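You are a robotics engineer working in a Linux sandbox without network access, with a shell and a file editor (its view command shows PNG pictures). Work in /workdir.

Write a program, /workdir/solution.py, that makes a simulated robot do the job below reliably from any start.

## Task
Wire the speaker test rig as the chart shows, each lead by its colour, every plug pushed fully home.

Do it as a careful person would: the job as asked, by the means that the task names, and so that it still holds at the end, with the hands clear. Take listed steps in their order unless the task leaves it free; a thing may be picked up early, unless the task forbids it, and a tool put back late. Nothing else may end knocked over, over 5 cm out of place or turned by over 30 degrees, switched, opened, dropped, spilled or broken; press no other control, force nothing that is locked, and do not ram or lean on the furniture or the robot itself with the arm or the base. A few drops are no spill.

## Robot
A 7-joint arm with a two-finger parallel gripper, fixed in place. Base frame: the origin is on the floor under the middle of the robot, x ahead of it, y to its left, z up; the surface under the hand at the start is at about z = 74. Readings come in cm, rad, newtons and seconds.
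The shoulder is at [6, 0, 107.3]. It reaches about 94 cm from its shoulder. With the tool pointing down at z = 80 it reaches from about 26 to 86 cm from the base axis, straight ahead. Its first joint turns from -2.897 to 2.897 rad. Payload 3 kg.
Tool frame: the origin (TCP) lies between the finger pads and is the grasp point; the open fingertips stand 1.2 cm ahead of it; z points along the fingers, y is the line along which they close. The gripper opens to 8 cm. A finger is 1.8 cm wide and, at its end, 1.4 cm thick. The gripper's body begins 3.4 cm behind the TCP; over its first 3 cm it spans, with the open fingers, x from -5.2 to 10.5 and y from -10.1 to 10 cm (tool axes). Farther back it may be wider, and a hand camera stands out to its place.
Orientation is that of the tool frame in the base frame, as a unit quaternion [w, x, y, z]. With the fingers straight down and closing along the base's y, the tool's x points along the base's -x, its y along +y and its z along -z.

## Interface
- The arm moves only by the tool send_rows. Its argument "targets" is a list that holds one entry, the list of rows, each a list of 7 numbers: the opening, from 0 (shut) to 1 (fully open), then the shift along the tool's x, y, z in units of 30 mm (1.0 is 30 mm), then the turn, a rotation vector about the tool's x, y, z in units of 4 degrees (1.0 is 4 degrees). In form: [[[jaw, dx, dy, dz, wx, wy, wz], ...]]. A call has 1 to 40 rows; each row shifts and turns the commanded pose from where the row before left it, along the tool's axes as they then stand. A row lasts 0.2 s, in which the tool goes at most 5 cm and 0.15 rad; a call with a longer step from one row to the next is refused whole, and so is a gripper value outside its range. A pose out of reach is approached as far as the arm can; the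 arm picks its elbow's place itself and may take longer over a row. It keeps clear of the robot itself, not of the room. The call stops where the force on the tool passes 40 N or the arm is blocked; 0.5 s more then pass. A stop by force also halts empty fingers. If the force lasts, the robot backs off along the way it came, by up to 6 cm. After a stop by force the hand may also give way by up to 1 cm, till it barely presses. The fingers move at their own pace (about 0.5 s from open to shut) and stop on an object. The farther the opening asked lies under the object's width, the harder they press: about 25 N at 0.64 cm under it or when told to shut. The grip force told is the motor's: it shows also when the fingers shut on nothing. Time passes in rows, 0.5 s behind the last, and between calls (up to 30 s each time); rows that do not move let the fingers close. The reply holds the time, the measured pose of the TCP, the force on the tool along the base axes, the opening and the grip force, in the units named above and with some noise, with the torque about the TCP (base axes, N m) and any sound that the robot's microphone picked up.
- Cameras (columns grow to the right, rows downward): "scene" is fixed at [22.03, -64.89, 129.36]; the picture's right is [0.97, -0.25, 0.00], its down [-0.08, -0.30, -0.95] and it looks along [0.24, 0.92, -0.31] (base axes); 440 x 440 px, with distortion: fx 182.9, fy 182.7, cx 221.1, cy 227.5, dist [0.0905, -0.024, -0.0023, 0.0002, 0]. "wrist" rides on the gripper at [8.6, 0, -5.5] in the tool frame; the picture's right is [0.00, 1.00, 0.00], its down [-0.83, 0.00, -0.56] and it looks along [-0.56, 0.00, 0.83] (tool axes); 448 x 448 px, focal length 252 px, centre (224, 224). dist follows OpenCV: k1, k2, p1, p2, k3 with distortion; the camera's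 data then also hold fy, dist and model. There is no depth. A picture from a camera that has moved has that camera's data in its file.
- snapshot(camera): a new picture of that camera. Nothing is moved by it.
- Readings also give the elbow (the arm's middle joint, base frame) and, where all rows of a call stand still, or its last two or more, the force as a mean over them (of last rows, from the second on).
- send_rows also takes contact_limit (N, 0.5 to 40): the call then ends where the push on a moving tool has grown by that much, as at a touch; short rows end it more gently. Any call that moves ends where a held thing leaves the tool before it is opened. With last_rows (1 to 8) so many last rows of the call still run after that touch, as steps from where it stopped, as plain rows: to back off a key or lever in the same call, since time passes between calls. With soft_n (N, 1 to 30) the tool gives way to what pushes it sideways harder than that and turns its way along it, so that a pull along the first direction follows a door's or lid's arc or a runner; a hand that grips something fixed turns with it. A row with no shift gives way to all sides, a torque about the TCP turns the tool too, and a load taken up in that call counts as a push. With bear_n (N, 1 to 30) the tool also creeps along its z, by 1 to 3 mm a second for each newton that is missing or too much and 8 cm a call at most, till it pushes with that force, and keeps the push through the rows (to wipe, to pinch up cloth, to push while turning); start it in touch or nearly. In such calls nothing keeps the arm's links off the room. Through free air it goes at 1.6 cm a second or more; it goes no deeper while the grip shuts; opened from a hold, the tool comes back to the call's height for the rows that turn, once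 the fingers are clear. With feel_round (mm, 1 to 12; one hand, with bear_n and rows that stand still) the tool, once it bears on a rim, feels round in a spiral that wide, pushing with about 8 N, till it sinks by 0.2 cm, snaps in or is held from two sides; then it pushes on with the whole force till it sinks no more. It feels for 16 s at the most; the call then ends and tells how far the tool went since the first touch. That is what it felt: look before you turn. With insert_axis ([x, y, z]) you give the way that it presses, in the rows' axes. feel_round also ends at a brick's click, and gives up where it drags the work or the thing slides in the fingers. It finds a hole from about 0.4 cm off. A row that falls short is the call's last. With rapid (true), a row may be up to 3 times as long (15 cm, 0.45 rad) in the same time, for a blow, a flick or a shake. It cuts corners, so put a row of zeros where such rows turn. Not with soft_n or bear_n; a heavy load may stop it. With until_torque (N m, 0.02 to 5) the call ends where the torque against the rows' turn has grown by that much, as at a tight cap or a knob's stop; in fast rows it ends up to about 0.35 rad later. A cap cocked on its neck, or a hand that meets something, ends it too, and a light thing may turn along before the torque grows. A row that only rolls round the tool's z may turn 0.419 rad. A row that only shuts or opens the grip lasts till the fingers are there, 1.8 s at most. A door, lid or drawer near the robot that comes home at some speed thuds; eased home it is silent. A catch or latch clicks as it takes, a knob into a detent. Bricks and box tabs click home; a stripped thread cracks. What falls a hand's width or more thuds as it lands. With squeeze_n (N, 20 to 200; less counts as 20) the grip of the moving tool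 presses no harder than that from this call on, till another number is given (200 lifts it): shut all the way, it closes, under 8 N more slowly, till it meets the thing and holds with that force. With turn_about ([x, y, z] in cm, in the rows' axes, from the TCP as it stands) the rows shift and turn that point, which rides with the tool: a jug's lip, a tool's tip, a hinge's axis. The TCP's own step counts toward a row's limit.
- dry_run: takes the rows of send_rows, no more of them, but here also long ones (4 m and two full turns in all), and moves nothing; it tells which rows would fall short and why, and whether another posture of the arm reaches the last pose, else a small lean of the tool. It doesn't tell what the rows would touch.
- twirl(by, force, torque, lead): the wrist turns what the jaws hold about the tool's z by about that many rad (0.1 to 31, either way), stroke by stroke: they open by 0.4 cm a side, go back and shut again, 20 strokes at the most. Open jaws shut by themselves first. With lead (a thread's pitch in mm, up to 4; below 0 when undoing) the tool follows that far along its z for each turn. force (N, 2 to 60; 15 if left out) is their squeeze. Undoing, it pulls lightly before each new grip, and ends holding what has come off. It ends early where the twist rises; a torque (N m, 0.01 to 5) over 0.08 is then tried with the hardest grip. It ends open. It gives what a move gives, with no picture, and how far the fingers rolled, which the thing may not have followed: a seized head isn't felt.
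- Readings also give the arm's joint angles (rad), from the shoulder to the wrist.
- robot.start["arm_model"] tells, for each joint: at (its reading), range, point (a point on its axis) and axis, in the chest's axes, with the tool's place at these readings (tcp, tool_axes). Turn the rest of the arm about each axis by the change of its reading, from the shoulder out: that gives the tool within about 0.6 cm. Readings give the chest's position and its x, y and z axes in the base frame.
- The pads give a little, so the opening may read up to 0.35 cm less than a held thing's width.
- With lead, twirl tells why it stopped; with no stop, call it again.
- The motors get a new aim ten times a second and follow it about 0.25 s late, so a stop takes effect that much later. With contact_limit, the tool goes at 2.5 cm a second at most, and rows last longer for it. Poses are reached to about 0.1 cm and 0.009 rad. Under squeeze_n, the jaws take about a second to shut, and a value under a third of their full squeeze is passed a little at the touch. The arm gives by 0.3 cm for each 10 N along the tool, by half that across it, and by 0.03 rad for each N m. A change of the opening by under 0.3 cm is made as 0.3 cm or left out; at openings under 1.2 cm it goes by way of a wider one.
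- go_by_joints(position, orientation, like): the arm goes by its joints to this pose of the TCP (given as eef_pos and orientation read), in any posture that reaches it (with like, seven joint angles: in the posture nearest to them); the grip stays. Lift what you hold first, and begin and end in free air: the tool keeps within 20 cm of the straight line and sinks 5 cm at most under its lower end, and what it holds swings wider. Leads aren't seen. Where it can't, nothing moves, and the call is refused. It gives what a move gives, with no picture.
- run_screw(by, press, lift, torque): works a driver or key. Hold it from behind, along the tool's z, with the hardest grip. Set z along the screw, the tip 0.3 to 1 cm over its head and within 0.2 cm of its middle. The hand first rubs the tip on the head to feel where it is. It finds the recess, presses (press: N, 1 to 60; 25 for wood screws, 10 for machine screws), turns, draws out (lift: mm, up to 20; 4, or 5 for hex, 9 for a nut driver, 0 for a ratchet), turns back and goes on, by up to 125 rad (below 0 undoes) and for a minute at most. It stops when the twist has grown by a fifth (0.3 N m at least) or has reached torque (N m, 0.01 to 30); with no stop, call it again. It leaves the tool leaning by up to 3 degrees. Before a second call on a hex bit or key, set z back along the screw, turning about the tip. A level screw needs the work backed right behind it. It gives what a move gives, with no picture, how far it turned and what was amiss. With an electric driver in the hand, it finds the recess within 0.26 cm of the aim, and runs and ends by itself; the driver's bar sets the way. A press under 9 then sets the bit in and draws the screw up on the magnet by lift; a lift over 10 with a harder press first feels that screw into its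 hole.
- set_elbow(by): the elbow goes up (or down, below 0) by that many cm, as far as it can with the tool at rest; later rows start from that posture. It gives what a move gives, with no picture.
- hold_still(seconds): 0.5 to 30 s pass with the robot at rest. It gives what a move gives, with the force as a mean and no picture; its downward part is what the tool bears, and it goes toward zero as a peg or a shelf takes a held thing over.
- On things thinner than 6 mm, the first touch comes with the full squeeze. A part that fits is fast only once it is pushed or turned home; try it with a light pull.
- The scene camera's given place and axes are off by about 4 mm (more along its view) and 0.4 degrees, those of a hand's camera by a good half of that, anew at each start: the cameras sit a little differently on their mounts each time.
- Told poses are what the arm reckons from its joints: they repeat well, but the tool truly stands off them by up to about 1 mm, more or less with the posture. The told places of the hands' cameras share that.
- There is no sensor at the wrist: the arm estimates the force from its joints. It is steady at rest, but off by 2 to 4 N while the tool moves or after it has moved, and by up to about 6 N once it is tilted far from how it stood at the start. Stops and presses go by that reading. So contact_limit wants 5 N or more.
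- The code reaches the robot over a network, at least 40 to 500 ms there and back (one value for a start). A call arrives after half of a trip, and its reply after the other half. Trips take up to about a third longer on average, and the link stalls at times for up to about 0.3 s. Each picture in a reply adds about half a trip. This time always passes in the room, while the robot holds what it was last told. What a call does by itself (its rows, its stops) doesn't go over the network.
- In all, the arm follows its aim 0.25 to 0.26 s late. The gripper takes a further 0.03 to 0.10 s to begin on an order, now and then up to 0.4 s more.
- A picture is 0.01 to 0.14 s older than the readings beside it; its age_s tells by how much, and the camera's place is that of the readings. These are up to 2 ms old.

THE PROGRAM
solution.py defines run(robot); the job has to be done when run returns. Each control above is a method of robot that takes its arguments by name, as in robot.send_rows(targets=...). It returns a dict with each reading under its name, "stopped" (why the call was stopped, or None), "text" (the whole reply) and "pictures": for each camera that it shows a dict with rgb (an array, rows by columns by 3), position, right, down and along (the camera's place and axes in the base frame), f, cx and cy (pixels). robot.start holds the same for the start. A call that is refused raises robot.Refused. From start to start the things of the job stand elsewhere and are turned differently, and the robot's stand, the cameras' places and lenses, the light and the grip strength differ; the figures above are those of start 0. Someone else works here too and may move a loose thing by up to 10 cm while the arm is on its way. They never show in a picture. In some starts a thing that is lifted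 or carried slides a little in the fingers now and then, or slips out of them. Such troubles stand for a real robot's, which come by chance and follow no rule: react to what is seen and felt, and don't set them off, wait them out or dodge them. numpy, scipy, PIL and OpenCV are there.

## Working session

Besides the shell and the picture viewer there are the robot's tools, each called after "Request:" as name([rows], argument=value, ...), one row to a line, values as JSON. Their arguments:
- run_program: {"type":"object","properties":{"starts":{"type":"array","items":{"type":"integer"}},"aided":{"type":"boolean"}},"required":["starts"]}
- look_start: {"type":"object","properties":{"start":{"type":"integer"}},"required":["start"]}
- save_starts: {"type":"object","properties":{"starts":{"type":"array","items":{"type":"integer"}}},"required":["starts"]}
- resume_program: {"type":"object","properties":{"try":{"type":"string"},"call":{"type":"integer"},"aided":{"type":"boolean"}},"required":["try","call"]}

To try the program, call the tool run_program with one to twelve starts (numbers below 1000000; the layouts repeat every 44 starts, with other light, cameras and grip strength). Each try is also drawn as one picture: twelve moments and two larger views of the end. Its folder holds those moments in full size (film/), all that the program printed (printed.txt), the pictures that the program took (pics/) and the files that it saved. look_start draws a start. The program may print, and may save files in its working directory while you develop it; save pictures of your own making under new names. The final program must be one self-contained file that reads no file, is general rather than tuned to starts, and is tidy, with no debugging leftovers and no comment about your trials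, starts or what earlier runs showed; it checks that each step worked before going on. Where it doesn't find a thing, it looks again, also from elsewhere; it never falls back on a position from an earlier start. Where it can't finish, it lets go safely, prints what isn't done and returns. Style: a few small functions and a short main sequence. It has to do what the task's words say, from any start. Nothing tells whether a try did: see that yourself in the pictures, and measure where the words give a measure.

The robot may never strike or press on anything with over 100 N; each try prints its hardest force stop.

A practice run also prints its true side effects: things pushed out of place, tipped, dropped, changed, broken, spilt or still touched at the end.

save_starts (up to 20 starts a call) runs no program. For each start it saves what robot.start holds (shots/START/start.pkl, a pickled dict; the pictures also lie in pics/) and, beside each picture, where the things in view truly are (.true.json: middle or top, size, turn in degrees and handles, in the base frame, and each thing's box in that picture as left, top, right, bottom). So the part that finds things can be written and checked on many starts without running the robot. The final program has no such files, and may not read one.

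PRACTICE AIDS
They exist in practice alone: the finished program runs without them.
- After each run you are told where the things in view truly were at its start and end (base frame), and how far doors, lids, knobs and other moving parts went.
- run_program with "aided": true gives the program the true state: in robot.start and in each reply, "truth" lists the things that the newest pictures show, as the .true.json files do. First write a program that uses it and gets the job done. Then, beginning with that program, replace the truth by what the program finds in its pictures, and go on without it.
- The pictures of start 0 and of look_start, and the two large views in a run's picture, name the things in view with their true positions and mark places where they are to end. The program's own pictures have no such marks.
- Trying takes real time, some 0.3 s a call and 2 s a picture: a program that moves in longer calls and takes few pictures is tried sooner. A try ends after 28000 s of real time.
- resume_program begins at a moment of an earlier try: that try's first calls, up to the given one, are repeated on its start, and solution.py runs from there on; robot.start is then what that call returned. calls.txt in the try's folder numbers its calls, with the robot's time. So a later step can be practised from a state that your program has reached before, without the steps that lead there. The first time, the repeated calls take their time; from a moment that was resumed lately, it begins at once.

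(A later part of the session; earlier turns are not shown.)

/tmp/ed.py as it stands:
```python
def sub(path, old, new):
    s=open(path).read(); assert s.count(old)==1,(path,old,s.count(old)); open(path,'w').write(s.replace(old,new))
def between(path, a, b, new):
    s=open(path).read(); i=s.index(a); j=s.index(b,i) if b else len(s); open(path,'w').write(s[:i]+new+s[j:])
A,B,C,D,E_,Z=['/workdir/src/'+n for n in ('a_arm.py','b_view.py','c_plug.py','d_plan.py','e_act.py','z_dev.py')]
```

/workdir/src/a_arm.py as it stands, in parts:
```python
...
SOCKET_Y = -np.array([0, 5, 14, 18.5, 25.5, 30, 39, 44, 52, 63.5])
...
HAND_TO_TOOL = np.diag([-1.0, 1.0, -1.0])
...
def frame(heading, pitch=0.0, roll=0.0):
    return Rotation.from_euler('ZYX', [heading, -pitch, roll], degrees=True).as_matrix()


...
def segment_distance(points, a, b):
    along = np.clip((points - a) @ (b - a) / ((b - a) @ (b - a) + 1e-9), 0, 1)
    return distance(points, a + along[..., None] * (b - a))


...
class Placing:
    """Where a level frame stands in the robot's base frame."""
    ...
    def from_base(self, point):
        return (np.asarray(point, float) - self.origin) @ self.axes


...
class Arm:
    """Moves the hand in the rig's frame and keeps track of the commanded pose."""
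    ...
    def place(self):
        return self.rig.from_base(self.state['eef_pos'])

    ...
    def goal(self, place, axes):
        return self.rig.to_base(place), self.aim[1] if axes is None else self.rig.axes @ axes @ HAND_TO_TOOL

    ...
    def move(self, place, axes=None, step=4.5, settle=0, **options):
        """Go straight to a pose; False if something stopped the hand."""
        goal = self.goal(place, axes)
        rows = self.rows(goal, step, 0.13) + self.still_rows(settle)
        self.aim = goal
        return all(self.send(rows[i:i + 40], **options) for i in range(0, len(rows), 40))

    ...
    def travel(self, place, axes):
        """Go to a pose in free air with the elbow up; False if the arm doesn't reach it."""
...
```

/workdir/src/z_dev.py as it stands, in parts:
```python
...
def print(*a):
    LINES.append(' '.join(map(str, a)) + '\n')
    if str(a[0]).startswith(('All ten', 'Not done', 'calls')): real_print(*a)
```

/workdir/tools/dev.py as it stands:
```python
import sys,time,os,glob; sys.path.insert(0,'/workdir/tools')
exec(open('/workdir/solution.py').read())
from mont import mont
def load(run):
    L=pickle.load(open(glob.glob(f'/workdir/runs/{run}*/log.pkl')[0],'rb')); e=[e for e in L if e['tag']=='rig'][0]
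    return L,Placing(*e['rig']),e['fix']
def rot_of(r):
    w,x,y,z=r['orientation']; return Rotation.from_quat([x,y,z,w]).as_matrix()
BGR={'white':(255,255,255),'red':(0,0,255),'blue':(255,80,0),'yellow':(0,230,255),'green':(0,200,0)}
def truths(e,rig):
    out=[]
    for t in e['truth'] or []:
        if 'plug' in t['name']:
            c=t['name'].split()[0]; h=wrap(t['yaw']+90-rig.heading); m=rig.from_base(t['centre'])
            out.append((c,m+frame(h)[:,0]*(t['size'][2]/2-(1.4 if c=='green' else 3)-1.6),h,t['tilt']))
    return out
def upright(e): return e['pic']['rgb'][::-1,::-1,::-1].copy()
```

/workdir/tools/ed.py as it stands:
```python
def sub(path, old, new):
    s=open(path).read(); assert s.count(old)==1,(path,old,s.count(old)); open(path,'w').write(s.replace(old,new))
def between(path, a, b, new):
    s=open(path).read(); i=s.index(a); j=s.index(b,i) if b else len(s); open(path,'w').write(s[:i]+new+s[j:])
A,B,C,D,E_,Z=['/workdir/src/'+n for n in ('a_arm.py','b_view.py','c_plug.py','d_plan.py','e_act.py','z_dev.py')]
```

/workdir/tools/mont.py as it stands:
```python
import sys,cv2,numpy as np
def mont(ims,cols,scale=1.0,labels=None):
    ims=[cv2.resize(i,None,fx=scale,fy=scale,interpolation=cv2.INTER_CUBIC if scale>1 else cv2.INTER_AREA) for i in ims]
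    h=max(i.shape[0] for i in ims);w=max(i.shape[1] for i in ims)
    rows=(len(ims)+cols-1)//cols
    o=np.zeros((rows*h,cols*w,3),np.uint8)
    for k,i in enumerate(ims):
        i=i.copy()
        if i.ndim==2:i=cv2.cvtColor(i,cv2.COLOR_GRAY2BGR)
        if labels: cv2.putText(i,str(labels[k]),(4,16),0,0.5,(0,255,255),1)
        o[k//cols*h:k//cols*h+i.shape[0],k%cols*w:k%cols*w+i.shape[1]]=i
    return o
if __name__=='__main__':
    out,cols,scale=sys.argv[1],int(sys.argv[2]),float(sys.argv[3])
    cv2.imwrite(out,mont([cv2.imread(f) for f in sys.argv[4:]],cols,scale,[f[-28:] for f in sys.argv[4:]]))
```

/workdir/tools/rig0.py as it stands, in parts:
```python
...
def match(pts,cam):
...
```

Request:
run_program(starts=[5,7,13,26,2,16], aided=true)

```text
start 5: the program ran to its end; ended at 621 s after 419 calls; force stops 0; side effects: none; picture: runs/013_start5/film.png
truly, at the start (base frame, cm): white lead middle [38.4, 37.5, 74.3]; white plug middle [41.3, 50.1, 74.7], turned -29.0 degrees; white plug middle [47.4, 46.7, 74.7], turned -29.0 degrees; red lead middle [27.0, 51.9, 74.3]; red plug middle [34.9, 62.0, 74.7], turned -54.0 degrees; red plug middle [39.1, 56.4, 74.7], turned -54.0 degrees; blue lead middle [61.3, 21.5, 74.3]; blue plug middle [65.1, 33.8, 74.7], turned -33.0 degrees; blue plug middle [71.0, 30.0, 74.7], turned -33.0 degrees; yellow lead middle [52.1, 26.0, 74.3]; yellow plug middle [52.7, 38.9, 74.7], turned -18.0 degrees; yellow plug middle [59.4, 36.7, 74.7], turned -18.0 degrees; green lead middle [67.8, 8.8, 74.3]; green plug middle [73.0, 19.7, 74.7], turned -42.0 degrees; green plug middle [78.2, 15.0, 74.7], turned -42.0 degrees
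truly, at the end (base frame, cm): white lead middle [37.8, 56.1, 76.4]; white plug middle [40.4, 70.1, 78.5], turned -45.0 degrees; white plug middle [50.3, 60.2, 78.5], turned -45.0 degrees; red lead middle [39.4, 54.8, 76.3]; red plug middle [44.0, 66.6, 78.5], turned -45.0 degrees; red plug middle [53.5, 57.1, 78.5], turned -45.0 degrees; yellow plug middle [71.6, 39.0, 78.5], turned -45.0 degrees; green lead middle [72.8, 20.9, 76.3]; green plug middle [76.7, 32.8, 78.5], turned -45.0 degrees; green plug middle [84.8, 24.7, 78.5], turned -45.0 degrees
All ten plugs are home.
calls 418 pictures 72 time 616.3

start 7: the program ran to its end; ended at 861 s after 444 calls; force stops 0; side effects: none; picture: runs/013_start7/film.png
truly, at the start (base frame, cm): white lead middle [45.8, 12.5, 74.3]; white plug middle [50.2, 23.7, 74.7], turned -41.0 degrees; white plug middle [56.8, 20.6, 74.7], turned -42.0 degrees; red lead middle [40.1, 27.7, 74.3]; blue lead middle [52.6, 1.9, 74.3]; blue plug middle [59.0, 13.1, 74.7], turned -45.0 degrees; blue plug middle [63.9, 8.1, 74.7], turned -45.0 degrees; yellow lead middle [47.1, 12.0, 74.4]; yellow plug middle [54.6, 23.1, 74.7], turned -46.0 degrees; yellow plug middle [58.4, 17.0, 74.7], turned -48.0 degrees; green lead middle [70.1, -10.9, 74.3]; green plug middle [73.5, 0.7, 74.7], turned -33.0 degrees; green plug middle [79.4, -3.1, 74.7], turned -33.0 degrees
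truly, at the end (base frame, cm): white lead middle [42.8, 34.4, 76.5]; white plug middle [40.5, 48.9, 78.5], turned -44.0 degrees; white plug middle [50.4, 39.0, 78.5], turned -45.0 degrees; red lead middle [46.7, 31.0, 77.4]; red plug middle [44.0, 45.4, 78.5], turned -44.0 degrees; red plug middle [53.5, 35.8, 78.5], turned -45.0 degrees; blue lead middle [55.0, 17.8, 76.0]; yellow lead middle [57.0, 17.4, 76.3]; green lead middle [72.8, -0.4, 76.4]
truly, parts that move: door lever turns from 0 (shut) to 40 (open) degrees: -0 at the start, -0 to -0 on the way, -0 at the end
All ten plugs are home.
calls 443 pictures 76 time 856.2

start 13: the program crashed; ended at 221 s after 158 calls; force stops 0; side effects: rig red lead b is still touched; picture: runs/013_start13/film.png
truly, at the start (base frame, cm): white lead middle [46.4, 0.0, 74.3]; white plug middle [58.5, -4.4, 74.7], turned -126.0 degrees; white plug middle [54.4, -10.1, 74.7], turned -126.0 degrees; red lead middle [31.8, -3.3, 74.1]; red plug middle [43.8, 1.3, 74.7], turned -85.0 degrees; red plug middle [44.4, -5.7, 74.7], turned -85.0 degrees; blue lead middle [42.2, -33.5, 74.3]; blue plug middle [54.6, -29.9, 74.7], turned -90.0 degrees; blue plug middle [54.6, -36.9, 74.7], turned -90.0 degrees; yellow lead middle [39.3, -14.8, 74.3]; yellow plug middle [52.0, -17.0, 74.7], turned -116.0 degrees; yellow plug middle [48.9, -23.3, 74.7], turned -116.0 degrees; green lead middle [40.7, -43.1, 74.3]; green plug middle [52.8, -43.4, 74.7], turned -108.0 degrees
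truly, at the end (base frame, cm): white lead middle [51.4, 4.3, 76.3]; white plug middle [63.2, 11.0, 78.5], turned -90.0 degrees; white plug middle [63.2, -3.0, 78.5], turned -90.0 degrees; red lead middle [49.2, 1.2, 76.1]; red plug middle [63.2, 6.0, 78.5], turned -90.0 degrees; red plug middle [58.4, -7.4, 77.7], turned -90.0 degrees; blue lead middle [42.2, -33.5, 74.3]; blue plug middle [54.6, -29.9, 74.7], turned -90.0 degrees; blue plug middle [54.6, -36.9, 74.7], turned -90.0 degrees; yellow lead middle [39.3, -14.8, 74.3]; yellow plug middle [48.9, -23.3, 74.7], turned -116.0 degrees; green lead middle [40.7, -43.1, 74.3]
calls 158 pictures 29 time 220.6
Traceback (most recent call last):
  File "solution.py", line 1034, in run
    wire_up(arm, Bench(read_chart(arm)))
    ~~~~~~~^^^^^^^^^^^^^^^^^^^^^^^^^^^^^
  File "solution.py", line 1017, in wire_up
    plug_in_loose_ends(arm, bench)
    ~~~~~~~~~~~~~~~~~~^^^^^^^^^^^^
  File "solution.py", line 998, in plug_in_loose_ends
    work_on(arm, bench, plug, socket, looks)
    ~~~~~~~^^^^^^^^^^^^^^^^^^^^^^^^^^^^^^^^^
  File "solution.py", line 971, in work_on
    and plug_in(arm, plug.colour, socket, np.array([*middle, 0, -grip.tilt, 0])))
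        ~~~~~~~^^^^^^^^^^^^^^^^^^^^^^^^^^^^^^^^^^^^^^^^^^^^^^^^^^^^^^^^^^^^^^^^^
  File "solution.py", line 899, in plug_in
    if not arm.creep(place_for([-2, 0, -1]), axes):
                     ~~~~~~~~~^^^^^^^^^^^^^
  File "solution.py", line 892, in place_for
    return hole + offset - axes @ body_point(held, HALF_BODY + pin)
                           ~~~~~^~~~~~~~~~~~~~~~~~~~~~~~~~~~~~~~~~~
ValueError: matmul: Input operand 0 does not have enough dimensions (has 0, gufunc core with signature (n?,k),(k,m?)->(n?,m?) requires 1)

start 26: the program ran to its end; ended at 689 s after 442 calls; force stops 0; side effects: none; picture: runs/013_start26/film.png
truly, at the start (base frame, cm): white lead middle [39.5, -5.2, 74.3]; white plug middle [50.0, 2.2, 74.7], turned -70.0 degrees; white plug middle [52.4, -4.4, 74.7], turned -70.0 degrees; red lead middle [39.0, 13.4, 74.3]; red plug middle [51.1, 18.0, 74.7], turned -85.0 degrees; red plug middle [51.7, 11.0, 74.7], turned -85.0 degrees; blue lead middle [36.0, -23.0, 74.4]; blue plug middle [48.6, -24.6, 74.7], turned -110.0 degrees; blue plug middle [46.5, -30.2, 74.7], turned -111.0 degrees; yellow lead middle [34.2, -20.7, 74.5]; yellow plug middle [44.1, -12.3, 74.7], turned -62.0 degrees; yellow plug middle [46.7, -18.8, 74.7], turned -69.0 degrees; green lead middle [43.8, -40.4, 74.3]; green plug middle [55.7, -38.1, 74.7], turned -96.0 degrees; green plug middle [55.0, -45.1, 74.7], turned -96.0 degrees
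truly, at the end (base frame, cm): white lead middle [46.6, 7.5, 76.2]; white plug middle [58.2, 16.0, 78.5], turned -90.0 degrees; white plug middle [58.2, 2.0, 78.5], turned -90.0 degrees; red lead middle [46.4, 5.5, 76.4]; red plug middle [58.2, 11.0, 78.5], turned -91.0 degrees; red plug middle [58.2, -2.5, 78.5], turned -90.0 degrees; blue lead middle [46.3, -15.9, 76.4]; yellow lead middle [46.3, -20.9, 76.3]
All ten plugs are home.
calls 441 pictures 73 time 684.7

start 2: the program ran to its end; ended at 750 s after 418 calls; force stops 0; side effects: none; picture: runs/013_start2/film.png
truly, at the start (base frame, cm): white lead middle [27.5, 30.1, 74.3]; white plug middle [36.6, 38.8, 74.7], turned -56.0 degrees; white plug middle [39.9, 33.5, 74.7], turned -63.0 degrees; red lead middle [19.4, 36.2, 74.3]; red plug middle [27.3, 46.4, 74.7], turned -54.0 degrees; red plug middle [31.5, 40.7, 74.7], turned -54.0 degrees; blue lead middle [52.0, 10.7, 74.3]; blue plug middle [61.4, 19.5, 74.7], turned -62.0 degrees; blue plug middle [64.6, 13.3, 74.7], turned -62.0 degrees; yellow lead middle [36.1, 25.0, 74.3]; yellow plug middle [47.6, 31.1, 74.7], turned -76.0 degrees; yellow plug middle [49.0, 24.2, 74.7], turned -78.0 degrees; green lead middle [62.2, 5.0, 74.3]; green plug middle [71.8, 12.5, 74.7], turned -69.0 degrees; green plug middle [74.3, 6.0, 74.7], turned -69.0 degrees
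truly, at the end (base frame, cm): white lead middle [30.8, 42.0, 76.4]; white plug middle [33.4, 56.0, 78.5], turned -45.0 degrees; white plug middle [43.3, 46.1, 78.5], turned -45.0 degrees; red lead middle [32.3, 40.7, 76.3]; red plug middle [36.9, 52.5, 78.5], turned -45.0 degrees; red plug middle [46.4, 42.9, 78.5], turned -45.0 degrees; blue lead middle [47.4, 25.1, 76.4]; blue plug middle [51.4, 38.0, 78.5], turned -45.0 degrees; blue plug middle [61.0, 28.4, 78.5], turned -45.0 degrees; yellow lead middle [50.8, 21.9, 76.1]; yellow plug middle [54.6, 34.8, 78.5], turned -45.0 degrees; yellow plug middle [64.5, 24.9, 78.5], turned -45.0 degrees; green lead middle [65.7, 6.7, 76.3]; green plug middle [69.6, 18.7, 78.5], turned -45.0 degrees; green plug middle [77.7, 10.5, 78.4], turned -45.0 degrees
truly, parts that move: door lever turns from 0 (shut) to 40 (open) degrees: -0 at the start, -0 to -0 on the way, -0 at the end
All ten plugs are home.
calls 417 pictures 72 time 744.2

start 16: the program ran to its end; ended at 688 s after 434 calls; force stops 0; side effects: none; picture: runs/013_start16/film.png
truly, at the start (base frame, cm): white lead middle [36.0, 30.1, 74.3]; white plug middle [47.4, 36.1, 74.7], turned -78.0 degrees; white plug middle [48.8, 29.2, 74.7], turned -78.0 degrees; red lead middle [22.4, 29.1, 74.3]; red plug middle [33.4, 35.7, 74.7], turned -75.0 degrees; red plug middle [35.3, 29.0, 74.7], turned -75.0 degrees; blue lead middle [54.1, 2.2, 74.4]; blue plug middle [65.1, 9.8, 74.7], turned -70.0 degrees; blue plug middle [66.4, 2.9, 74.7], turned -68.0 degrees; yellow lead middle [47.2, 5.8, 74.4]; yellow plug middle [49.3, 19.1, 74.7], turned -21.0 degrees; yellow plug middle [55.3, 15.2, 74.7], turned -24.0 degrees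; green lead middle [71.5, -11.7, 74.3]; green plug middle [73.4, 0.2, 74.7], turned -26.0 degrees; green plug middle [79.7, -2.8, 74.7], turned -26.0 degrees
truly, at the end (base frame, cm): white lead middle [36.9, 35.7, 76.3]; white plug middle [40.4, 48.9, 78.5], turned -45.0 degrees; white plug middle [50.3, 39.0, 78.5], turned -45.0 degrees; red lead middle [40.1, 32.5, 76.3]; red plug middle [44.0, 45.4, 78.5], turned -45.0 degrees; red plug middle [53.5, 35.8, 78.5], turned -45.0 degrees; blue lead middle [54.4, 18.2, 76.4]; yellow lead middle [58.5, 14.2, 76.3]; green lead middle [72.8, -0.4, 76.3]
truly, parts that move: door lever turns from 0 (shut) to 40 (open) degrees: -0 at the start, -0 to -0 on the way, -0 at the end
All ten plugs are home.
calls 433 pictures 77 time 684.1
```

```bash
cd /workdir; cat > tools/sum.py <<'E'
"""summary of runs: only the unusual lines"""
import sys,glob,re
for d in sorted(glob.glob(f'/workdir/runs/{sys.argv[1]}*')):
    try: T=open(d+'/log.txt').read()
    except Exception: print(d,'no log'); continue
    T=re.sub(r'np\.float64\(([^)]*)\)',r'\1',T); T=re.sub(r'stopped in row \d+: ','',T); T=T.replace('the force on the tool changed by as much as was asked','contact'); T=re.sub(r'; the commanded.*','',T); T=re.sub(' +',' ',T)
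    T=T.replace('it sank and bears again, or is held from two sides','sank')
    head,*blocks=re.split(r'(?m)^== ',T)
    print('#',d.split('/')[-1],' | '.join(l[:110] for l in head.strip().split('\n')),'| order',''.join(b.split()[2] for b in blocks))
    for b in blocks:
        L=b.strip().split('\n'); fin=[l for l in L if re.match(r' gap .* 3$',l)]; L=[l for l in L if l not in fin]
        cost=re.search(r'cost ([\d.]+)',L[0])
        odd=not cost or float(cost.group(1))>0.9 or any(w in b for w in('NOT PL','stop in','STOP','short in','hooked')) or sum(l.startswith(' gap') for l in L)!=1 or sum(l.startswith(' feel') for l in L)!=1
        if odd: print('  ',' |'.join(re.sub(r"guess \[.*\]|share|, last adv.*|'move', |'creep', |, 'work_on'|, 'plug_in_loose_ends'|None",'',l) for l in L if not l.startswith((' truth','All ten','calls',' hole')))[:620])
        if fin: print('   final',' '.join(l.split()[3]+('' if float(l.split()[5])>0.55 else '(%s)'%l.split()[5]) for l in fin), [l for l in L if l.startswith(('All','Not','calls'))])
E
python3 tools/sum.py 013
```

```text
# 013_start13 cal [63.87 11.211 0.046 -0.036 -0.21 0.414 0.002 0.002 -0.001] 29 0.15 | order 0213
   14 white 0 [ -6.2 -14.9 74.7 -35.8 0.9 4.6] cost 0.07 at [-0.5 -0. 0.9] head -36 tilt 20 w 3.0 side 0.0 fit | above [ 0.14 0.03 -0.02 0.61 -1.07 -1.93] 0.81 | short 0.01 | opening 1.32 force 39 | held [ 0.37 0.16 -1.14 0.06 -18.46 -0.07] 0.67  front -19.0 | feel [ 1.91 -0.06 0.08] sank | push 26.2 | depth [ 3.05 -0.08 0.06]  | gap 0 white 0.04  0.77 dy -0.02 roll 15 1 | [57] short in ['withdraw']: can: row 2 (row 2: joint 6, 7 at its end (1 is at the shoulder); short by 0.7 cm and 0.017 rad) |joi | [58] short in ['rise', 'look_down']: can: row 1 (row 1: joint 6, 7 at its end (1 is at the shoulder); short by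 1.1 c
   26 red 1 [-15. -9.3 74.7 1.2 2. 4.1] cost 1.08 at [-1.3 -0. 1.4] head -29 tilt 26 w 4.3 side 0.0 fit | above [ 0.03 0. -0.02 -1.96 -1.92 -1.93] 0.65 | short 0.05 | opening 1.27 force 40 | held [ 0.94 0.16 -2.49 0.01 -36.3 -0.04] 0.81  front -24.8 | feel [ 2.27 -0.04 0.03] sank | push 27.2 | depth [ 3.44 -0.02 -0.05]  | gap 1 red 0.13  0.78 dy -0.07 roll -3 1 | [130] short in ['withdraw']: can: row 7 (row 7: joint 1, 3 at its end (1 is at the shoulder); short by 0.7 cm and 0.017 rad) |joi
   32 red 3 [-20.3 -19.2 74.7 -72.9 1.2 9.5] cost 0.00 at [-0.5 0. 0.9] head -73 tilt 15 w 3.0 side 0.0 fit | above [ 0.12 0.04 -0.01 -0.02 -0.69 -6.41] 0.81 | short 0.07 | opening 1.30 force 39 | held [ 0.59 0.16 -1.2 -0.29 -14.26 0.15] 0.81  front -14.8
# 013_start16 cal [40.932 49.504 45.107 0.079 -0.139 -0.272 -0.001 0.001 -0.003] 29 0.18 | order 10237454689
   48 blue 4 [-11.9 -44.7 74.8 -23.9 -0.7 0.5] cost 1.50 at [-6.1 0.2 0.5] head -28 tilt 8 w 2.2 side 0.0 SHIFT | above [-0.07 0.02 -0.02 -1.95 0.31 0.31] 0.59 | short 0.07 | opening 0.27 force 31 | put down at [-12. -39.7 0. ] | NOT PLUGGED
   final 0.10 0.12 0.14 0.15 0.11 0.09 0.02 0.08 0.08 0.05(0.52) ['All ten plugs are home.', 'calls 433 pictures 77 time 684.1']
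# 013_start2 cal [34.075 56.503 44.821 0.073 0.177 0.047 0.002 -0. -0. ] 29 0.12 | order 1302754689
   71 green 9 [ -7.4 -64.3 74.7 -13.9 1.5 4.2] cost 0.00 at [-0.5 0. 0.9] head -14 tilt 15 w 3.0 side 0.0 fit | above [-0.06 0.08 -0.02 -1.13 -0.82 -2.99] 0.78 | short 0.07 | opening 1.31 force 30 | held [ 0.51 -0.06 -1.29 -0.13 -13.28 0.07] 0.82  front -13.8 | feel [1.18 0.05 0.01] sank | push 25.4 | depth [1.26 0.01 0.03]  | gap 9 green 0.53  0.61 dy 0.05 roll -1 1 | push 28.2 | gap 9 green 0.14  0.60 dy 0.05 roll 2 1
   final 0.11 0.10 0.08 0.05 0.08 0.10 0.10 0.09 0.05 0.12(0.50) ['All ten plugs are home.', 'calls 417 pictures 72 time 744.2']
# 013_start26 cal [58.899 16.094 -0.061 -0.18 -0.137 0.151 0.001 0.004 -0.004] 29 0.09 | order 02315744689
   14 white 0 [ -9.8 -14.1 74.8 19.9 0.9 -0.2] cost 0.00 at [-0.5 0. 0.9] head 20 tilt 15 w 3.0 side 0.0 fit | above [ 0.03 -0. -0.02 -0.84 -0.87 -0.05] 0.83 | short 0.08 | opening 1.31 force 41 | held [ 0.32 0.1 -1.1 0.04 -14.38 -0.07] 0.75  front -14.9 | feel [2.01 0.01 0.07] sank | push 28.3 | depth [3.05 0.03 0.11]  | gap 0 white 0.04  0.80 dy 0.01 roll -1 1 | [55] short in ['withdraw']: can: row 8 (row 8: joint 5, 6 at its end (1 is at the shoulder); short by 0.6 cm and 0.017 rad) |joi | [56] short in ['rise', 'look_down']: can: row 2 (row 2: joint 5, 6 at its end (1 is at the shoulder); short by 1.5 cm and 0.0
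   20 white 2 [ -7.5 -19.5 74.8 -38.3 -0.2 4.5] cost 0.00 at [-0.5 -0. 0.9] head -38 tilt 15 w 3.0 side 0.0 fit | above [ 0.05 0.08 -0.02 -0.14 -0.5 -2.34] 0.82 | short 0.08 | opening 1.30 force 41 | held [ 0.39 0.13 -1.22 -0.01 -14.6 -0.02] 0.79  front -15.1 | feel [ 1.97 -0.01 0.06] sank | push 27.5 | depth [ 3. -0.03 0.04]  | [90] short in ['let_go']: can: row 6 (row 6: joint 6, 7 at its end (1 is at the shoulder); short by 0.6 cm and 0.017 rad) |joi | gap 2 white -0.03  0.81 dy 0.00 roll 1 1 | [92] short in ['withdraw']: can: row 4 (row 4: joint 6, 7 at its end (1 is at the shoulder); short by 0.7 cm and 0.017 r
   32 red 1 [-8.6 1.8 74.8 26.8 0.2 0.7] cost 0.19 at [-0.5 0. 0.9] head 27 tilt 15 w 3.0 side 0.0 fit | above [ 0.1 -0.01 -0.03 -0.35 -0.73 0.15] 0.77 | short 0.04 | opening 1.31 force 41 | held [ 0.64 0.15 -1.25 -0.2 -14.54 0.04] 0.84  front -15.0 | feel [2.14 0.06 0.03] sank | push 27.7 | depth [3.27 0.06 0.02]  | gap 1 red 0.30  0.72 dy -0.00 roll -3 1 | push 26.9 | gap 1 red 0.08  0.74 dy 0.10 roll 6 1
   51 blue 4 [-10.9 -40.1 74.7 -35.5 -0. 1.6] cost 1.47 at [-5. -0. 0.7] head -35 tilt 8 w 2.2 side 0.0 SHIFT | above [-0.07 0.13 -0.02 0.21 0.03 -0.6 ] 0.76 | short 0.10 | opening 0.26 force 41 | put down at [-11. -36.1 0. ] | NOT PLUGGED
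   55 blue 4 [-11. -36. 74.8 -0. 0.8 -3. ] cost 0.00 at [-0.5 -0. 0.9] head -0 tilt 15 w 3.0 side 0.0 fit | above [ 0.02 0.01 -0.03 0.32 -1.09 0.09] 0.75 | short 0.11 | opening 1.30 force 41 | held [ 0.38 0.07 -1.28 -0.11 -14.77 0.09] 0.82  front -15.3 | feel [1.92 0. 0.02] sank | push 27.0 | depth [2.03 0.01 0.04]  | gap 4 blue 1.15  0.74 dy 0.04 roll 2 1 | push 30.6 | gap 4 blue 0.22  0.80 dy 0.01 roll -2 1
   final 0.06 0.08 0.06 0.06 0.10 0.05 -0.04 0.03 0.05 0.04(0.49) ['All ten plugs are home.', 'calls 441 pictures 73 time 684.7']
# 013_start5 cal [41.086 70.686 44.969 -0.115 0.021 -0.046 0.001 -0.001 0.001] 29 0.1 | order 31002547689
   27 white 0 [-15.3 -15.1 74.7 16.4 -0. -0.8] cost 1.50 at [-5.9 0. 0.6] head 15 tilt 8 w 2.2 side 0.0 SHIFT | above [ 0.07 0.01 -0. -0.4 0.07 1.05] 0.59 | short 0.17 | opening 0.26 force 30 | put down at [-12. -12.1 0. ] | NOT PLUGGED
   final 0.08 0.10 0.10 0.10 0.08 0.10 0.09 0.06 0.04 0.04(0.50) ['All ten plugs are home.', 'calls 418 pictures 72 time 616.3']
# 013_start7 cal [40.751 49.489 45.121 -0.03 -0.12 -0.411 0.001 -0.003 -0. ] 29 0.18 | order 31024677589
   21 red 1 [-8.7 -5.4 74.8 20. 0.4 1.1] cost 0.00 at [-0.5 -0. 0.9] head 20 tilt 15 w 3.0 side 0.0 fit | above [ 0. -0.04 -0.03 -0.66 -0.59 0.63] 0.8 | short 0.09 | opening 1.29 force 43 | held [ 0.39 0.07 -1.31 -0.03 -14.01 0.13] 0.84  front -14.5 | feel [ 2.03 -0. -0.06] sank | push 25.1 | depth [ 2.2 0. -0.06]  | gap 1 red 1.08  0.70 dy -0.01 roll 3 1 | push 30.4 | gap 1 red 0.34  0.76 dy -0.00 roll 4 1 | push 26.5 | gap 1 red 0.12  0.71 dy -0.05 roll -4 1
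   55 yellow 7 [-15.7 -28.1 74.8 -56.1 0.1 6.2] cost 1.38 at [ 0.6 -0. 1.4] head -71 tilt 15 w 3.5 side 0.0 SHIFT | above [-0. 0.11 -0.01 -3.03 0.23 -6.58] 0.51 | short 0.07 | opening 1.29 force 43 | put down at [-11. -31.1 0. ] | NOT PLUGGED
   final 0.03 0.08 0.09 0.07 0.11 0.03 0.10 0.11 0.13 0.10(0.51) ['All ten plugs are home.', 'calls 443 pictures 76 time 856.2']
```

```bash
cd /workdir; cat > /tmp/a.py <<'E'
exec(open('tools/dev.py').read())
print=real_print
for run,n in (('013_start13',40),('013_start26',30)):
    L,rig,fix=load(run); print(run)
    for k,e in enumerate(L[:n]):
        if 'r' in e and k>10:
            r=e['r']; print(k,e['tag'],e['call'],rig.from_base(r['eef_pos']).round(0),np.round(r['joint angles'],2),np.round(r['elbow'],0))
E
python3 /tmp/a.py; grep -h "short in" runs/013*/log.txt | cut -c1-150
```

```text
013_start13
11 look_down 22 [-12.  -8.  92.] [0.03 0.06 0.04 2.39 0.01 0.87 0.06] [ 16.   1. 138.]
12 look_down 24 [-12. -22.  92.] [-0.12  0.09 -0.1   2.35 -0.04  0.87 -0.2 ] [ 17.  -2. 138.]
14 take 29 [ -9. -13.  82.] [ 0.18  0.34 -0.31  2.47 -1.03  0.08  1.55] [ 24.   1. 134.]
15 plug_in 42 [-7. -0. 79.] [ 0.85  0.76 -0.84  2.16 -1.66 -0.45  2.02] [ 28.  15. 127.]
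16 make_sure 56 [-3. -1. 82.] [ 0.4   0.69 -0.52  1.98 -1.83 -0.58  2.06] [ 31.   6. 127.]
17 look_down 61 [-13. -14.  92.] [-0.02  0.02 -0.04  2.44 -0.01  0.85 -0.04] [ 15.  -0. 139.]
18 look_down 63 [-13. -28.  92.] [-0.41  0.09  0.07  2.35 -0.08  0.87 -0.28] [ 16.  -4. 138.]
20 take 68 [-12. -19.  82.] [-0.18  0.27 -0.1   2.58 -0.87  0.08  1.19] [ 22.  -4. 136.]
21 plug_in 81 [ -7. -14.  79.] [-0.47  0.49  0.24  2.38 -1.09  0.05  0.82] [ 27.  -8. 131.]
22 make_sure 93 [ -3. -14.  82.] [-0.65  0.48  0.5   2.31 -0.8   0.23  0.54] [ 25. -10. 132.]
23 look_down 97 [-23. -15.  92.] [-0.11 -0.23  0.    2.74 -0.03  0.81 -0.09] [  7.  -0. 140.]
24 look_down 99 [-23.  -1.  92.] [ 0.08 -0.21  0.19  2.71  0.12  0.81  0.18] [  7.   2. 140.]
26 take 104 [-19.  -8.  82.] [-1.76 -0.71  1.83  2.78 -1.02 -0.44  1.82] [ 18.  20. 130.]
27 plug_in 117 [-8. -5. 79.] [-2.53 -0.57  2.55  2.52 -0.64 -0.4   0.82] [ 27.   9. 130.]
28 make_sure 129 [-4. -5. 83.] [-2.88 -0.42  2.86  2.42 -0.8  -0.15  0.84] [ 26.   3. 133.]
29 look_down 134 [-24. -11.  92.] [-0.21 -0.29  0.22  2.79  0.08  0.81 -0.06] [  5.   2. 140.]
30 look_down 136 [-24. -25.  92.] [-0.29 -0.2  -0.1   2.71 -0.11  0.8  -0.3 ] [  7.  -1. 140.]
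32 take 141 [-21. -17.  82.] [-0.44  0.11  0.21  2.76 -1.08  0.28  2.08] [ 17.  -3. 138.]
33 plug_in 154 [ -7. -19.  79.] [ 0.29  0.74 -0.68  2.03 -1.94 -0.52  1.87] [ 32.   2. 126.]
013_start26
11 look_down 22 [-13.  -7.  92.] [ 0.18 -0.07  0.03  2.56  0.05  0.83  0.17] [ 12.   1. 139.]
12 look_down 24 [-13. -21.  92.] [ 0.01 -0.09 -0.13  2.58 -0.04  0.82 -0.08] [ 11.  -1. 140.]
14 take 29 [-12. -15.  82.] [ 0.17  0.2   0.05  2.67  1.31  0.02 -1.44] [ 20.   3. 137.]
15 plug_in 42 [-7. -0. 79.] [ 0.08  0.62  0.49  2.15  1.98 -0.43 -1.61] [ 30.   6. 129.]
16 make_sure 54 [-3.  0. 83.] [ 0.12  0.66  0.37  1.83  2.52 -0.57 -2.24] [ 31.   6. 128.]
17 look_down 59 [-12. -14.  92.] [ 0.16 -0.07 -0.11  2.56 -0.    0.83  0.06] [ 12.   0. 139.]
18 look_down 61 [-12. -28.  92.] [ 0.   -0.04 -0.26  2.52 -0.08  0.83 -0.21] [ 13.  -2. 139.]
20 take 66 [ -9. -18.  82.] [ 0.03  0.22 -0.18  2.63 -0.96  0.12  1.47] [ 21.  -1. 136.]
21 plug_in 79 [ -7. -14.  79.] [ 0.55  0.59 -0.72  2.33 -1.71 -0.39  1.76] [ 28.   7. 130.]
22 make_sure 91 [ -3. -14.  82.] [ 0.68  0.7  -0.88  2.11 -1.94 -0.57  2.08] [ 29.  10. 128.]
23 look_down 96 [-12. -12.  92.] [ 0.24 -0.07 -0.15  2.56  0.01  0.83  0.09] [ 12.   0. 139.]
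24 look_down 98 [-12.   2.  92.] [0.38 0.02 0.01 2.45 0.09 0.83 0.33] [ 14.   3. 139.]
26 take 103 [-11.  -5.  82.] [ 0.39  0.24 -0.24  2.71 -0.56 -0.07  0.64] [ 21.   4. 136.]
27 plug_in 116 [ -7. -19.  79.] [-0.1   0.39 -0.06  2.63 -0.47 -0.14  0.32] [ 26.  -2. 133.]
28 make_sure 128 [ -3. -19.  82.] [-0.41  0.33  0.29  2.48 -0.38  0.17  0.22] [ 23.  -5. 135.]
29 look_down 132 [-12.  -7.  92.] [ 0.14 -0.05  0.07  2.53  0.05  0.83  0.17] [ 13.   2. 139.]
   [57] short in ['move', 'creep', 'withdraw']:  can: row 2 (row 2: joint 6, 7 at its end (1 is at the shoulder); short by 0.7 cm and 0.017 rad)
   [58] short in ['move', 'rise', 'look_down']:  can: row 1 (row 1: joint 6, 7 at its end (1 is at the shoulder); short by 1.1 cm and 0.017 rad)
   [130] short in ['move', 'creep', 'withdraw']:  can: row 7 (row 7: joint 1, 3 at its end (1 is at the shoulder); short by 0.7 cm and 0.017 rad)
   [55] short in ['move', 'creep', 'withdraw']:  can: row 8 (row 8: joint 5, 6 at its end (1 is at the shoulder); short by 0.6 cm and 0.017 rad)
   [56] short in ['move', 'rise', 'look_down']:  can: row 2 (row 2: joint 5, 6 at its end (1 is at the shoulder); short by 1.5 cm and 0.017 rad)
   [90] short in ['move', 'creep', 'let_go']:  can: row 6 (row 6: joint 6, 7 at its end (1 is at the shoulder); short by 0.6 cm and 0.017 rad)
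   [92] short in ['move', 'creep', 'withdraw']:  can: row 4 (row 4: joint 6, 7 at its end (1 is at the shoulder); short by 0.7 cm and 0.017 rad)
   [93] short in ['move', 'rise', 'look_down']:  can: row 1 (row 1: joint 6, 7 at its end (1 is at the shoulder); short by 1.0 cm and 0.0 rad)
```

```bash
cd /workdir; cat > tools/kin.py <<'E'
exec(open('/workdir/tools/dev.py').read())
print=real_print
M=pickle.load(open('/workdir/shots/0/start.pkl','rb'))['arm_model']; RNG=np.array(M['range'])
def fk(q):
    R=np.eye(3); t=np.zeros(3); el=None
    for i,(a,p,ax) in enumerate(zip(M['at'],M['point'],M['axis'])):
        r=Rotation.from_rotvec(np.array(ax)/np.linalg.norm(ax)*(q[i]-a)).as_matrix(); p=np.array(p)
        if i==3: el=R@p+t
        t=R@(p-r@p)+t; R=R@r
    return R@M['tcp']+t+[0,0,107.3], R@np.array(M['tool_axes']).T, el+[0,0,107.3]
def ik(pos,R,like):
    def f(q):
        p,r,_=fk(q); return np.r_[(p-pos),20*Rotation.from_matrix(r.T@R).as_rotvec(),0.02*(q-like)]
    s=least_squares(f,np.clip(like,RNG[:,0]+.01,RNG[:,1]-.01),bounds=(RNG[:,0],RNG[:,1])); return s.x,np.linalg.norm(s.fun[:6])
def swing(q0,q1):
    P=np.array([fk(q0+(q1-q0)*t)[0] for t in np.linspace(0,1,21)])
    return segment_distance(P,P[0],P[-1]).max().round(1),(min(P[0,2],P[-1,2])-P[:,2].min()).round(1)
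E
cat > /tmp/a.py <<'E'
exec(open('tools/kin.py').read())
print('planar j6 by radius from shoulder: grip z75.6 t15, t26, socket z79.6 t15, t26')
for r in (26,32,38,44,50,56,62,68,74,80):
    print(r,[round(float(ik(np.array([6+r,0,z]),frame(0,t)@HAND_TO_TOOL,np.array([0,.5,0,2.3,0,.2,0]))[0][5]),2) for z,t in((75.6,15),(75.6,26),(79.6,15),(79.6,26))])
for r in (32,44,56,68):
    pos=np.array([6+r,0,92.]); R=frame(0,-10)@HAND_TO_TOOL
    P,_=ik(pos,R,np.array([0,.2,0,2.3,0,.8,0])); U,_=ik(pos,R,np.array([1.4,.85,-1.4,2.4,.85,1.1,-.65])); F,_=ik(pos,R,np.array([-1.6,-.85,1.6,2.4,.85,1.1,-.65]))
    print(r,P.round(2),U.round(2),F.round(2),'P-U',swing(P,U),'P-F',swing(P,F),'U-F',swing(U,F))
for sw in (0,0.5,1):
  for r in np.arange(74,92,1.):
    like=np.array([1.0*sw,1,-1.0*sw,1,1.2*sw,.8,-1*sw]); q,e=ik(np.array([6+r,0,79.6]),frame(0,15)@HAND_TO_TOOL,like)
    if e>0.1: print(sw,'reach',r-1); break
E
python3 /tmp/a.py | sed 's/np.float64//g'
```

```text
planar j6 by radius from shoulder: grip z75.6 t15, t26, socket z79.6 t15, t26
26 [0.52, 0.74, 0.46, 0.59]
32 [0.39, 0.69, 0.17, 0.66]
38 [0.25, -0.58, 0.06, 0.52]
44 [-0.26, -0.58, -0.16, -0.49]
50 [-0.14, -0.45, -0.05, -0.37]
56 [-0.02, -0.32, 0.06, -0.25]
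62 [0.11, -0.19, 0.17, -0.13]
68 [0.24, -0.06, 0.29, -0.01]
74 [0.38, 0.08, 0.43, 0.12]
80 [0.57, 0.25, 0.61, 0.28]
32 [ 0.   -0.33 -0.    2.84 -0.    0.81  0.  ] [ 1.94  0.98 -1.84  2.75  0.97  1.25 -0.73] [-1.19 -0.95  1.29  2.76  0.95  1.23 -0.72] P-U ((18.1), (12.6)) P-F ((6.6), (0.0)) U-F ((19.3), (12.9))
44 [ 0.    0.01  0.    2.46 -0.    0.85  0.  ] [ 1.54  0.79 -1.57  2.39  0.86  1.17 -0.63] [-1.6  -0.8   1.57  2.39  0.86  1.17 -0.63] P-U ((12.6), (10.6)) P-F ((13.3), (0.0)) U-F ((17.9), (9.5))
56 [ 0.    0.32 -0.    2.03 -0.    0.97  0.  ] [ 1.13  0.87 -1.31  1.97  0.86  1.27 -0.56] [-2.   -0.91  1.81  1.96  0.89  1.3  -0.58] P-U ((9.9), (8.6)) P-F ((28.3), (0.0)) U-F ((33.7), (4.6))
68 [ 0.    0.66 -0.    1.46 -0.    1.19  0.  ] [ 0.76  1.07 -1.16  1.41  0.91  1.46 -0.45] [-2.37 -1.11  1.93  1.4   0.96  1.49 -0.46] P-U ((8.0), (6.8)) P-F ((52.8), (0.0)) U-F ((60.1), (0.1))
0 reach 85.0
0.5 reach 85.0
1 reach 85.0
```

```bash
cd /workdir; python3 - <<'E'
exec(open('tools/ed.py').read())
between(A,"    def travel(self","        orientation = np.roll",'''    def travel(self, place, axes):
        """Go to a pose in free air; False if the arm doesn't reach it.

        The elbow is swung to the left, which keeps the shoulder and the wrist from locking."""
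        position, turn = self.goal(place, axes)
        bearing = float(np.arctan2(position[1], position[0]))
        swing = float(np.clip(3.2 - 0.034 * np.hypot(*position[:2]), 0.3, 1.9))
        posture = [min(bearing + swing, 2.4), 0.9, -1.1 * swing, 2.3, 0.87, 1.2, bearing - self.rig.heading / 57.3 - 0.6]
''')
E
cat src/a_arm.py > solution.py; cat >> solution.py <<'E'
def run(robot):
    np.set_printoptions(suppress=True, linewidth=200)
    arm = Arm(robot); near = arm.place[1] < 10
    arm.rig = Placing(58.89, 16.1, 0) if near else Placing(34.07, 56.5, 44.8)
    def show(tag, ok=True):
        s = arm.state
        print(tag, '' if ok else 'FAIL', 't%.0f' % s['time_s'], np.round(s['joint angles'], 1), np.round(s['elbow'][2]), s['stopped'] or '')
    show('start')
    show('first', arm.travel([-16,-9,100], frame(0,0)))
    for *p,h,t in [(-9,-9,86,25,0),(-8, -13, 88, -25, 25), (-8, -26, 86, 25, 20),(-9, -32, 88, -10, -5), (-8, -46, 86, -30, 10), (-8, -52, 88, 10, 25),(-5,-31,106,0,40)]:
        ok = arm.move(p, frame(h,t), settle=1)
    show('cal', ok)
    for x,y,h,t,s in [(-22,0,-70,15,3),(-18,2,40,26,1),(-7,-15,-36,20,0),(-20,-30,-70,26,5),(-15,-45,80,15,6),(-5,-62,-20,15,9)]:
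        show('look', arm.travel([min(x-3,-12), y+7, 92], frame(0,-10)))
        arm.move([x,y,90], frame(h,t)); ok = arm.move([x,y,77.5], step=1.5); show(' grip', ok)
        arm.move([min(x,-10),y,82.5], frame(0,t), step=1); ok = arm.move([-7,SOCKET_Y[s],80], step=1); arm.move([-3,SOCKET_Y[s],80], step=1); show(' sock', ok)
        ok = arm.move([-3,SOCKET_Y[s],98], step=1.5); show(' up', ok)
E
```

```text
(no output)
```

Request:
run_program(starts=[26,2])

```text
start 26: the program ran to its end; ended at 120 s after 50 calls; force stops 0; side effects: none; picture: runs/014_start26/film.png
truly, at the start (base frame, cm): white lead middle [39.5, -5.2, 74.3]; white plug middle [50.0, 2.2, 74.7], turned -70.0 degrees; white plug middle [52.4, -4.4, 74.7], turned -70.0 degrees; red lead middle [39.0, 13.4, 74.3]; red plug middle [51.1, 18.0, 74.7], turned -85.0 degrees; red plug middle [51.7, 11.0, 74.7], turned -85.0 degrees; blue lead middle [36.0, -23.0, 74.4]; blue plug middle [48.6, -24.6, 74.7], turned -110.0 degrees; blue plug middle [46.5, -30.2, 74.7], turned -111.0 degrees; yellow lead middle [34.2, -20.7, 74.5]; yellow plug middle [44.1, -12.3, 74.7], turned -62.0 degrees; yellow plug middle [46.7, -18.8, 74.7], turned -69.0 degrees; green lead middle [43.8, -40.4, 74.3]; green plug middle [55.7, -38.1, 74.7], turned -96.0 degrees; green plug middle [55.0, -45.1, 74.7], turned -96.0 degrees
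truly, at the end (base frame, cm): white lead middle [39.5, -5.2, 74.3]; white plug middle [50.0, 2.2, 74.7], turned -70.0 degrees; white plug middle [52.4, -4.4, 74.7], turned -70.0 degrees; red lead middle [39.0, 13.4, 74.3]; red plug middle [51.1, 18.0, 74.7], turned -85.0 degrees; red plug middle [51.7, 11.0, 74.7], turned -85.0 degrees; blue lead middle [36.0, -23.0, 74.4]; blue plug middle [48.6, -24.6, 74.7], turned -110.0 degrees; blue plug middle [46.5, -30.2, 74.7], turned -111.0 degrees; yellow lead middle [34.2, -20.7, 74.5]; yellow plug middle [44.1, -12.3, 74.7], turned -62.0 degrees; yellow plug middle [46.7, -18.8, 74.7], turned -69.0 degrees; green lead middle [43.8, -40.4, 74.3]; green plug middle [55.7, -38.1, 74.7], turned -96.0 degrees; green plug middle [55.0, -45.1, 74.7], turned -96.0 degrees; purple cloth middle [52.5, -69.0, 75.4], its own corners [[40.8, -63.9, 75.2], [43.0, -74.9, 74.1], [57.6, -78.8, 74.1], [61.4, -57.9, 74.1]], 34% lying open
truly, parts that move: door lever turns from 0 (shut) to 40 (open) degrees: -0 at the start, -0 to -0 on the way, -0 at the end
start  t0 [ 0.3 -0.3 -0.8  2.4 -0.2  1.  -0.2] 139.0 
first  t4 [ 2.2  1.  -2.   2.6  0.9  1.2 -0.5] 128.0 
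cal  t18 [ 1.6  0.9 -2.   2.6  1.6  0.9 -1.4] 130.0 
look FAIL t18 [ 1.6  0.9 -2.   2.6  1.6  0.9 -1.4] 130.0 
 grip  t25 [ 2.   0.8 -1.   2.7  1.3  0.4  0.9] 126.0 
 sock  t34 [ 1.2  0.8 -1.1  2.4  1.6  0.6 -1.1] 125.0 
 up  t37 [ 1.6  0.7 -1.7  2.4  1.1  0.8 -0.8] 132.0 
look  t39 [ 2.3  0.9 -1.7  2.5  1.   1.3 -0.1] 128.0 
 grip  t44 [ 2.   0.9 -1.1  2.7  2.3  0.8 -1.7] 123.0 
 sock  t51 [ 1.5  1.  -1.1  2.4  1.9  0.5 -1. ] 122.0 
 up  t54 [ 2.   0.8 -1.6  2.5  1.3  0.6 -0.6] 130.0 
look  t55 [ 1.8  0.8 -1.6  2.5  0.9  1.2 -0.5] 129.0 
 grip  t60 [ 1.5  1.1 -1.1  2.4  1.8  0.6 -0.3] 118.0 
 sock  t67 [ 1.7  1.1 -1.1  2.3  1.7  0.7 -0.7] 119.0 
 up  t70 [ 2.   1.  -1.6  2.4  1.3  0.9 -0.5] 126.0 
look  t72 [ 1.7  1.4 -1.8  2.8  1.2  1.5 -1.1] 115.0 
 grip  t77 [ 1.6  1.4 -1.1  2.7  2.   0.8  0. ] 108.0 
 sock  t85 [ 1.2  1.4 -1.3  2.4  2.1  1.2 -1.4] 109.0 
 up  t88 [ 1.3  1.3 -1.7  2.5  1.7  1.3 -1.2] 116.0 
look  t90 [ 1.1  0.8 -1.6  2.5  0.9  1.1 -1.2] 129.0 
 grip  t95 [ 0.2  0.7 -0.9  2.3  1.1  0.9 -2.9] 128.0 
 sock  t103 [ 0.5  0.7 -0.9  2.2  1.4  0.6 -1.4] 127.0 
 up  t106 [ 1.   0.4 -1.5  2.3  0.9  0.7 -1.1] 136.0 
look  t108 [ 0.4  0.8 -1.3  2.   0.8  1.1 -1.2] 127.0 
 grip  t112 [ 0.   1.  -0.9  1.8  1.4  0.8 -1.3] 119.0 
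 sock  t117 [-0.   1.  -0.9  1.7  1.3  0.9 -1.5] 119.0 
 up  t120 [ 0.1  0.8 -1.1  1.7  1.   1.1 -1.4] 127.0

start 2: the program ran to its end; ended at 142 s after 50 calls; force stops 0; side effects: none; picture: runs/014_start2/film.png
truly, at the start (base frame, cm): white lead middle [27.5, 30.1, 74.3]; white plug middle [36.6, 38.8, 74.7], turned -56.0 degrees; white plug middle [39.9, 33.5, 74.7], turned -63.0 degrees; red lead middle [19.4, 36.2, 74.3]; red plug middle [27.3, 46.4, 74.7], turned -54.0 degrees; red plug middle [31.5, 40.7, 74.7], turned -54.0 degrees; blue lead middle [52.0, 10.7, 74.3]; blue plug middle [61.4, 19.5, 74.7], turned -62.0 degrees; blue plug middle [64.6, 13.3, 74.7], turned -62.0 degrees; yellow lead middle [36.1, 25.0, 74.3]; yellow plug middle [47.6, 31.1, 74.7], turned -76.0 degrees; yellow plug middle [49.0, 24.2, 74.7], turned -78.0 degrees; green lead middle [62.2, 5.0, 74.3]; green plug middle [71.8, 12.5, 74.7], turned -69.0 degrees; green plug middle [74.3, 6.0, 74.7], turned -69.0 degrees
truly, at the end (base frame, cm): white lead middle [27.5, 30.1, 74.3]; white plug middle [36.6, 38.8, 74.7], turned -56.0 degrees; white plug middle [39.9, 33.5, 74.7], turned -63.0 degrees; red lead middle [19.4, 36.2, 74.3]; red plug middle [27.3, 46.4, 74.7], turned -54.0 degrees; red plug middle [31.5, 40.7, 74.7], turned -54.0 degrees; blue lead middle [52.0, 10.7, 74.3]; blue plug middle [61.4, 19.5, 74.7], turned -62.0 degrees; blue plug middle [64.6, 13.3, 74.7], turned -62.0 degrees; yellow lead middle [36.1, 25.0, 74.3]; yellow plug middle [47.6, 31.1, 74.7], turned -76.0 degrees; yellow plug middle [49.0, 24.2, 74.7], turned -78.0 degrees; green lead middle [62.2, 5.0, 74.3]; green plug middle [71.8, 12.5, 74.7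], turned -69.0 degrees; green plug middle [74.3, 6.0, 74.7], turned -69.0 degrees; purple cloth middle [89.4, -8.1, 75.4], its own corners [[77.5, -12.8, 75.2], [86.9, -19.0, 74.1], [100.0, -11.5, 74.1], [87.9, 6.0, 74.1]], 34% lying open
truly, parts that move: door lever turns from 0 (shut) to 40 (open) degrees: -0 at the start, -0 to -0 on the way, -0 at the end
start  t0 [ 1.3 -0.6  0.   2.6  0.   1.1  1.3] 138.0 
first FAIL t0 [ 1.3 -0.6  0.   2.6  0.   1.1  1.3] 138.0 
cal  t17 [-1.7  0.2  2.3  2.5  0.1  0.1 -0.3] 139.0 
look  t25 [ 1.5 -0.  -0.1  2.5  0.1  0.8  0.5] 139.0 
 grip  t32 [-0.9 -0.5  2.4  2.6  0.4  0.3  1.6] 131.0 
 sock  t44 [-1.5 -0.7  2.4  2.2  1.2  0.4 -0.8] 128.0 
 up  t47 [-1.  -0.4  1.8  2.3  0.7  0.6 -0.4] 136.0 
look FAIL t47 [-1.  -0.4  1.8  2.3  0.7  0.6 -0.4] 136.0 
 grip  t52 [-0.9 -0.6  2.4  2.4  2.1  0.4 -1.9] 129.0 
 sock  t59 [-1.2 -0.8  2.4  2.1  1.6  0.2 -0.8] 125.0 
 up  t62 [-0.7 -0.6  1.8  2.3  0.9  0.4 -0.3] 133.0 
look  t69 [ 2.4  0.8 -1.4  2.2  0.9  1.2 -0.4] 129.0 
 grip  t74 [ 2.2  1.1 -1.   2.2  1.5  0.5 -0.1] 118.0 
 sock  t82 [ 2.2  1.  -1.   2.1  1.5  0.5 -0.5] 120.0 
 up  t86 [ 2.3  0.4 -1.2  2.2  0.5  0.5  0. ] 135.0 
look FAIL t86 [ 2.3  0.4 -1.2  2.2  0.5  0.5  0. ] 135.0 
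 grip  t92 [ 1.6  0.6 -0.7  2.7  0.6 -0.1  0.8] 130.0 
 sock  t100 [ 0.5  0.6 -0.   2.3 -0.9 -0.2  0.6] 130.0 
 up  t103 [-0.6  0.2  1.2  2.4 -0.4  0.2  0.1] 138.0 
look  t108 [ 1.9  0.9 -1.5  2.4  0.9  1.2 -1. ] 128.0 
 grip  t115 [ 1.1  0.7 -0.9  2.2  1.1  0.9 -2.7] 127.0 
 sock  t122 [ 1.4  0.8 -0.9  2.1  1.4  0.6 -1.2] 124.0 
 up  t126 [ 1.7  0.6 -1.3  2.1  1.   0.8 -1. ] 133.0 
look  t128 [ 1.   0.6 -1.   1.9  0.5  1.  -0.9] 130.0 
 grip  t132 [ 0.7  0.9 -0.6  1.7  1.1  0.6 -1. ] 121.0 
 sock  t138 [ 0.6  0.9 -0.6  1.6  1.   0.7 -1.3] 121.0 
 up  t142 [ 0.7  0.6 -0.8  1.6  0.8  0.9 -1.1] 129.0
```

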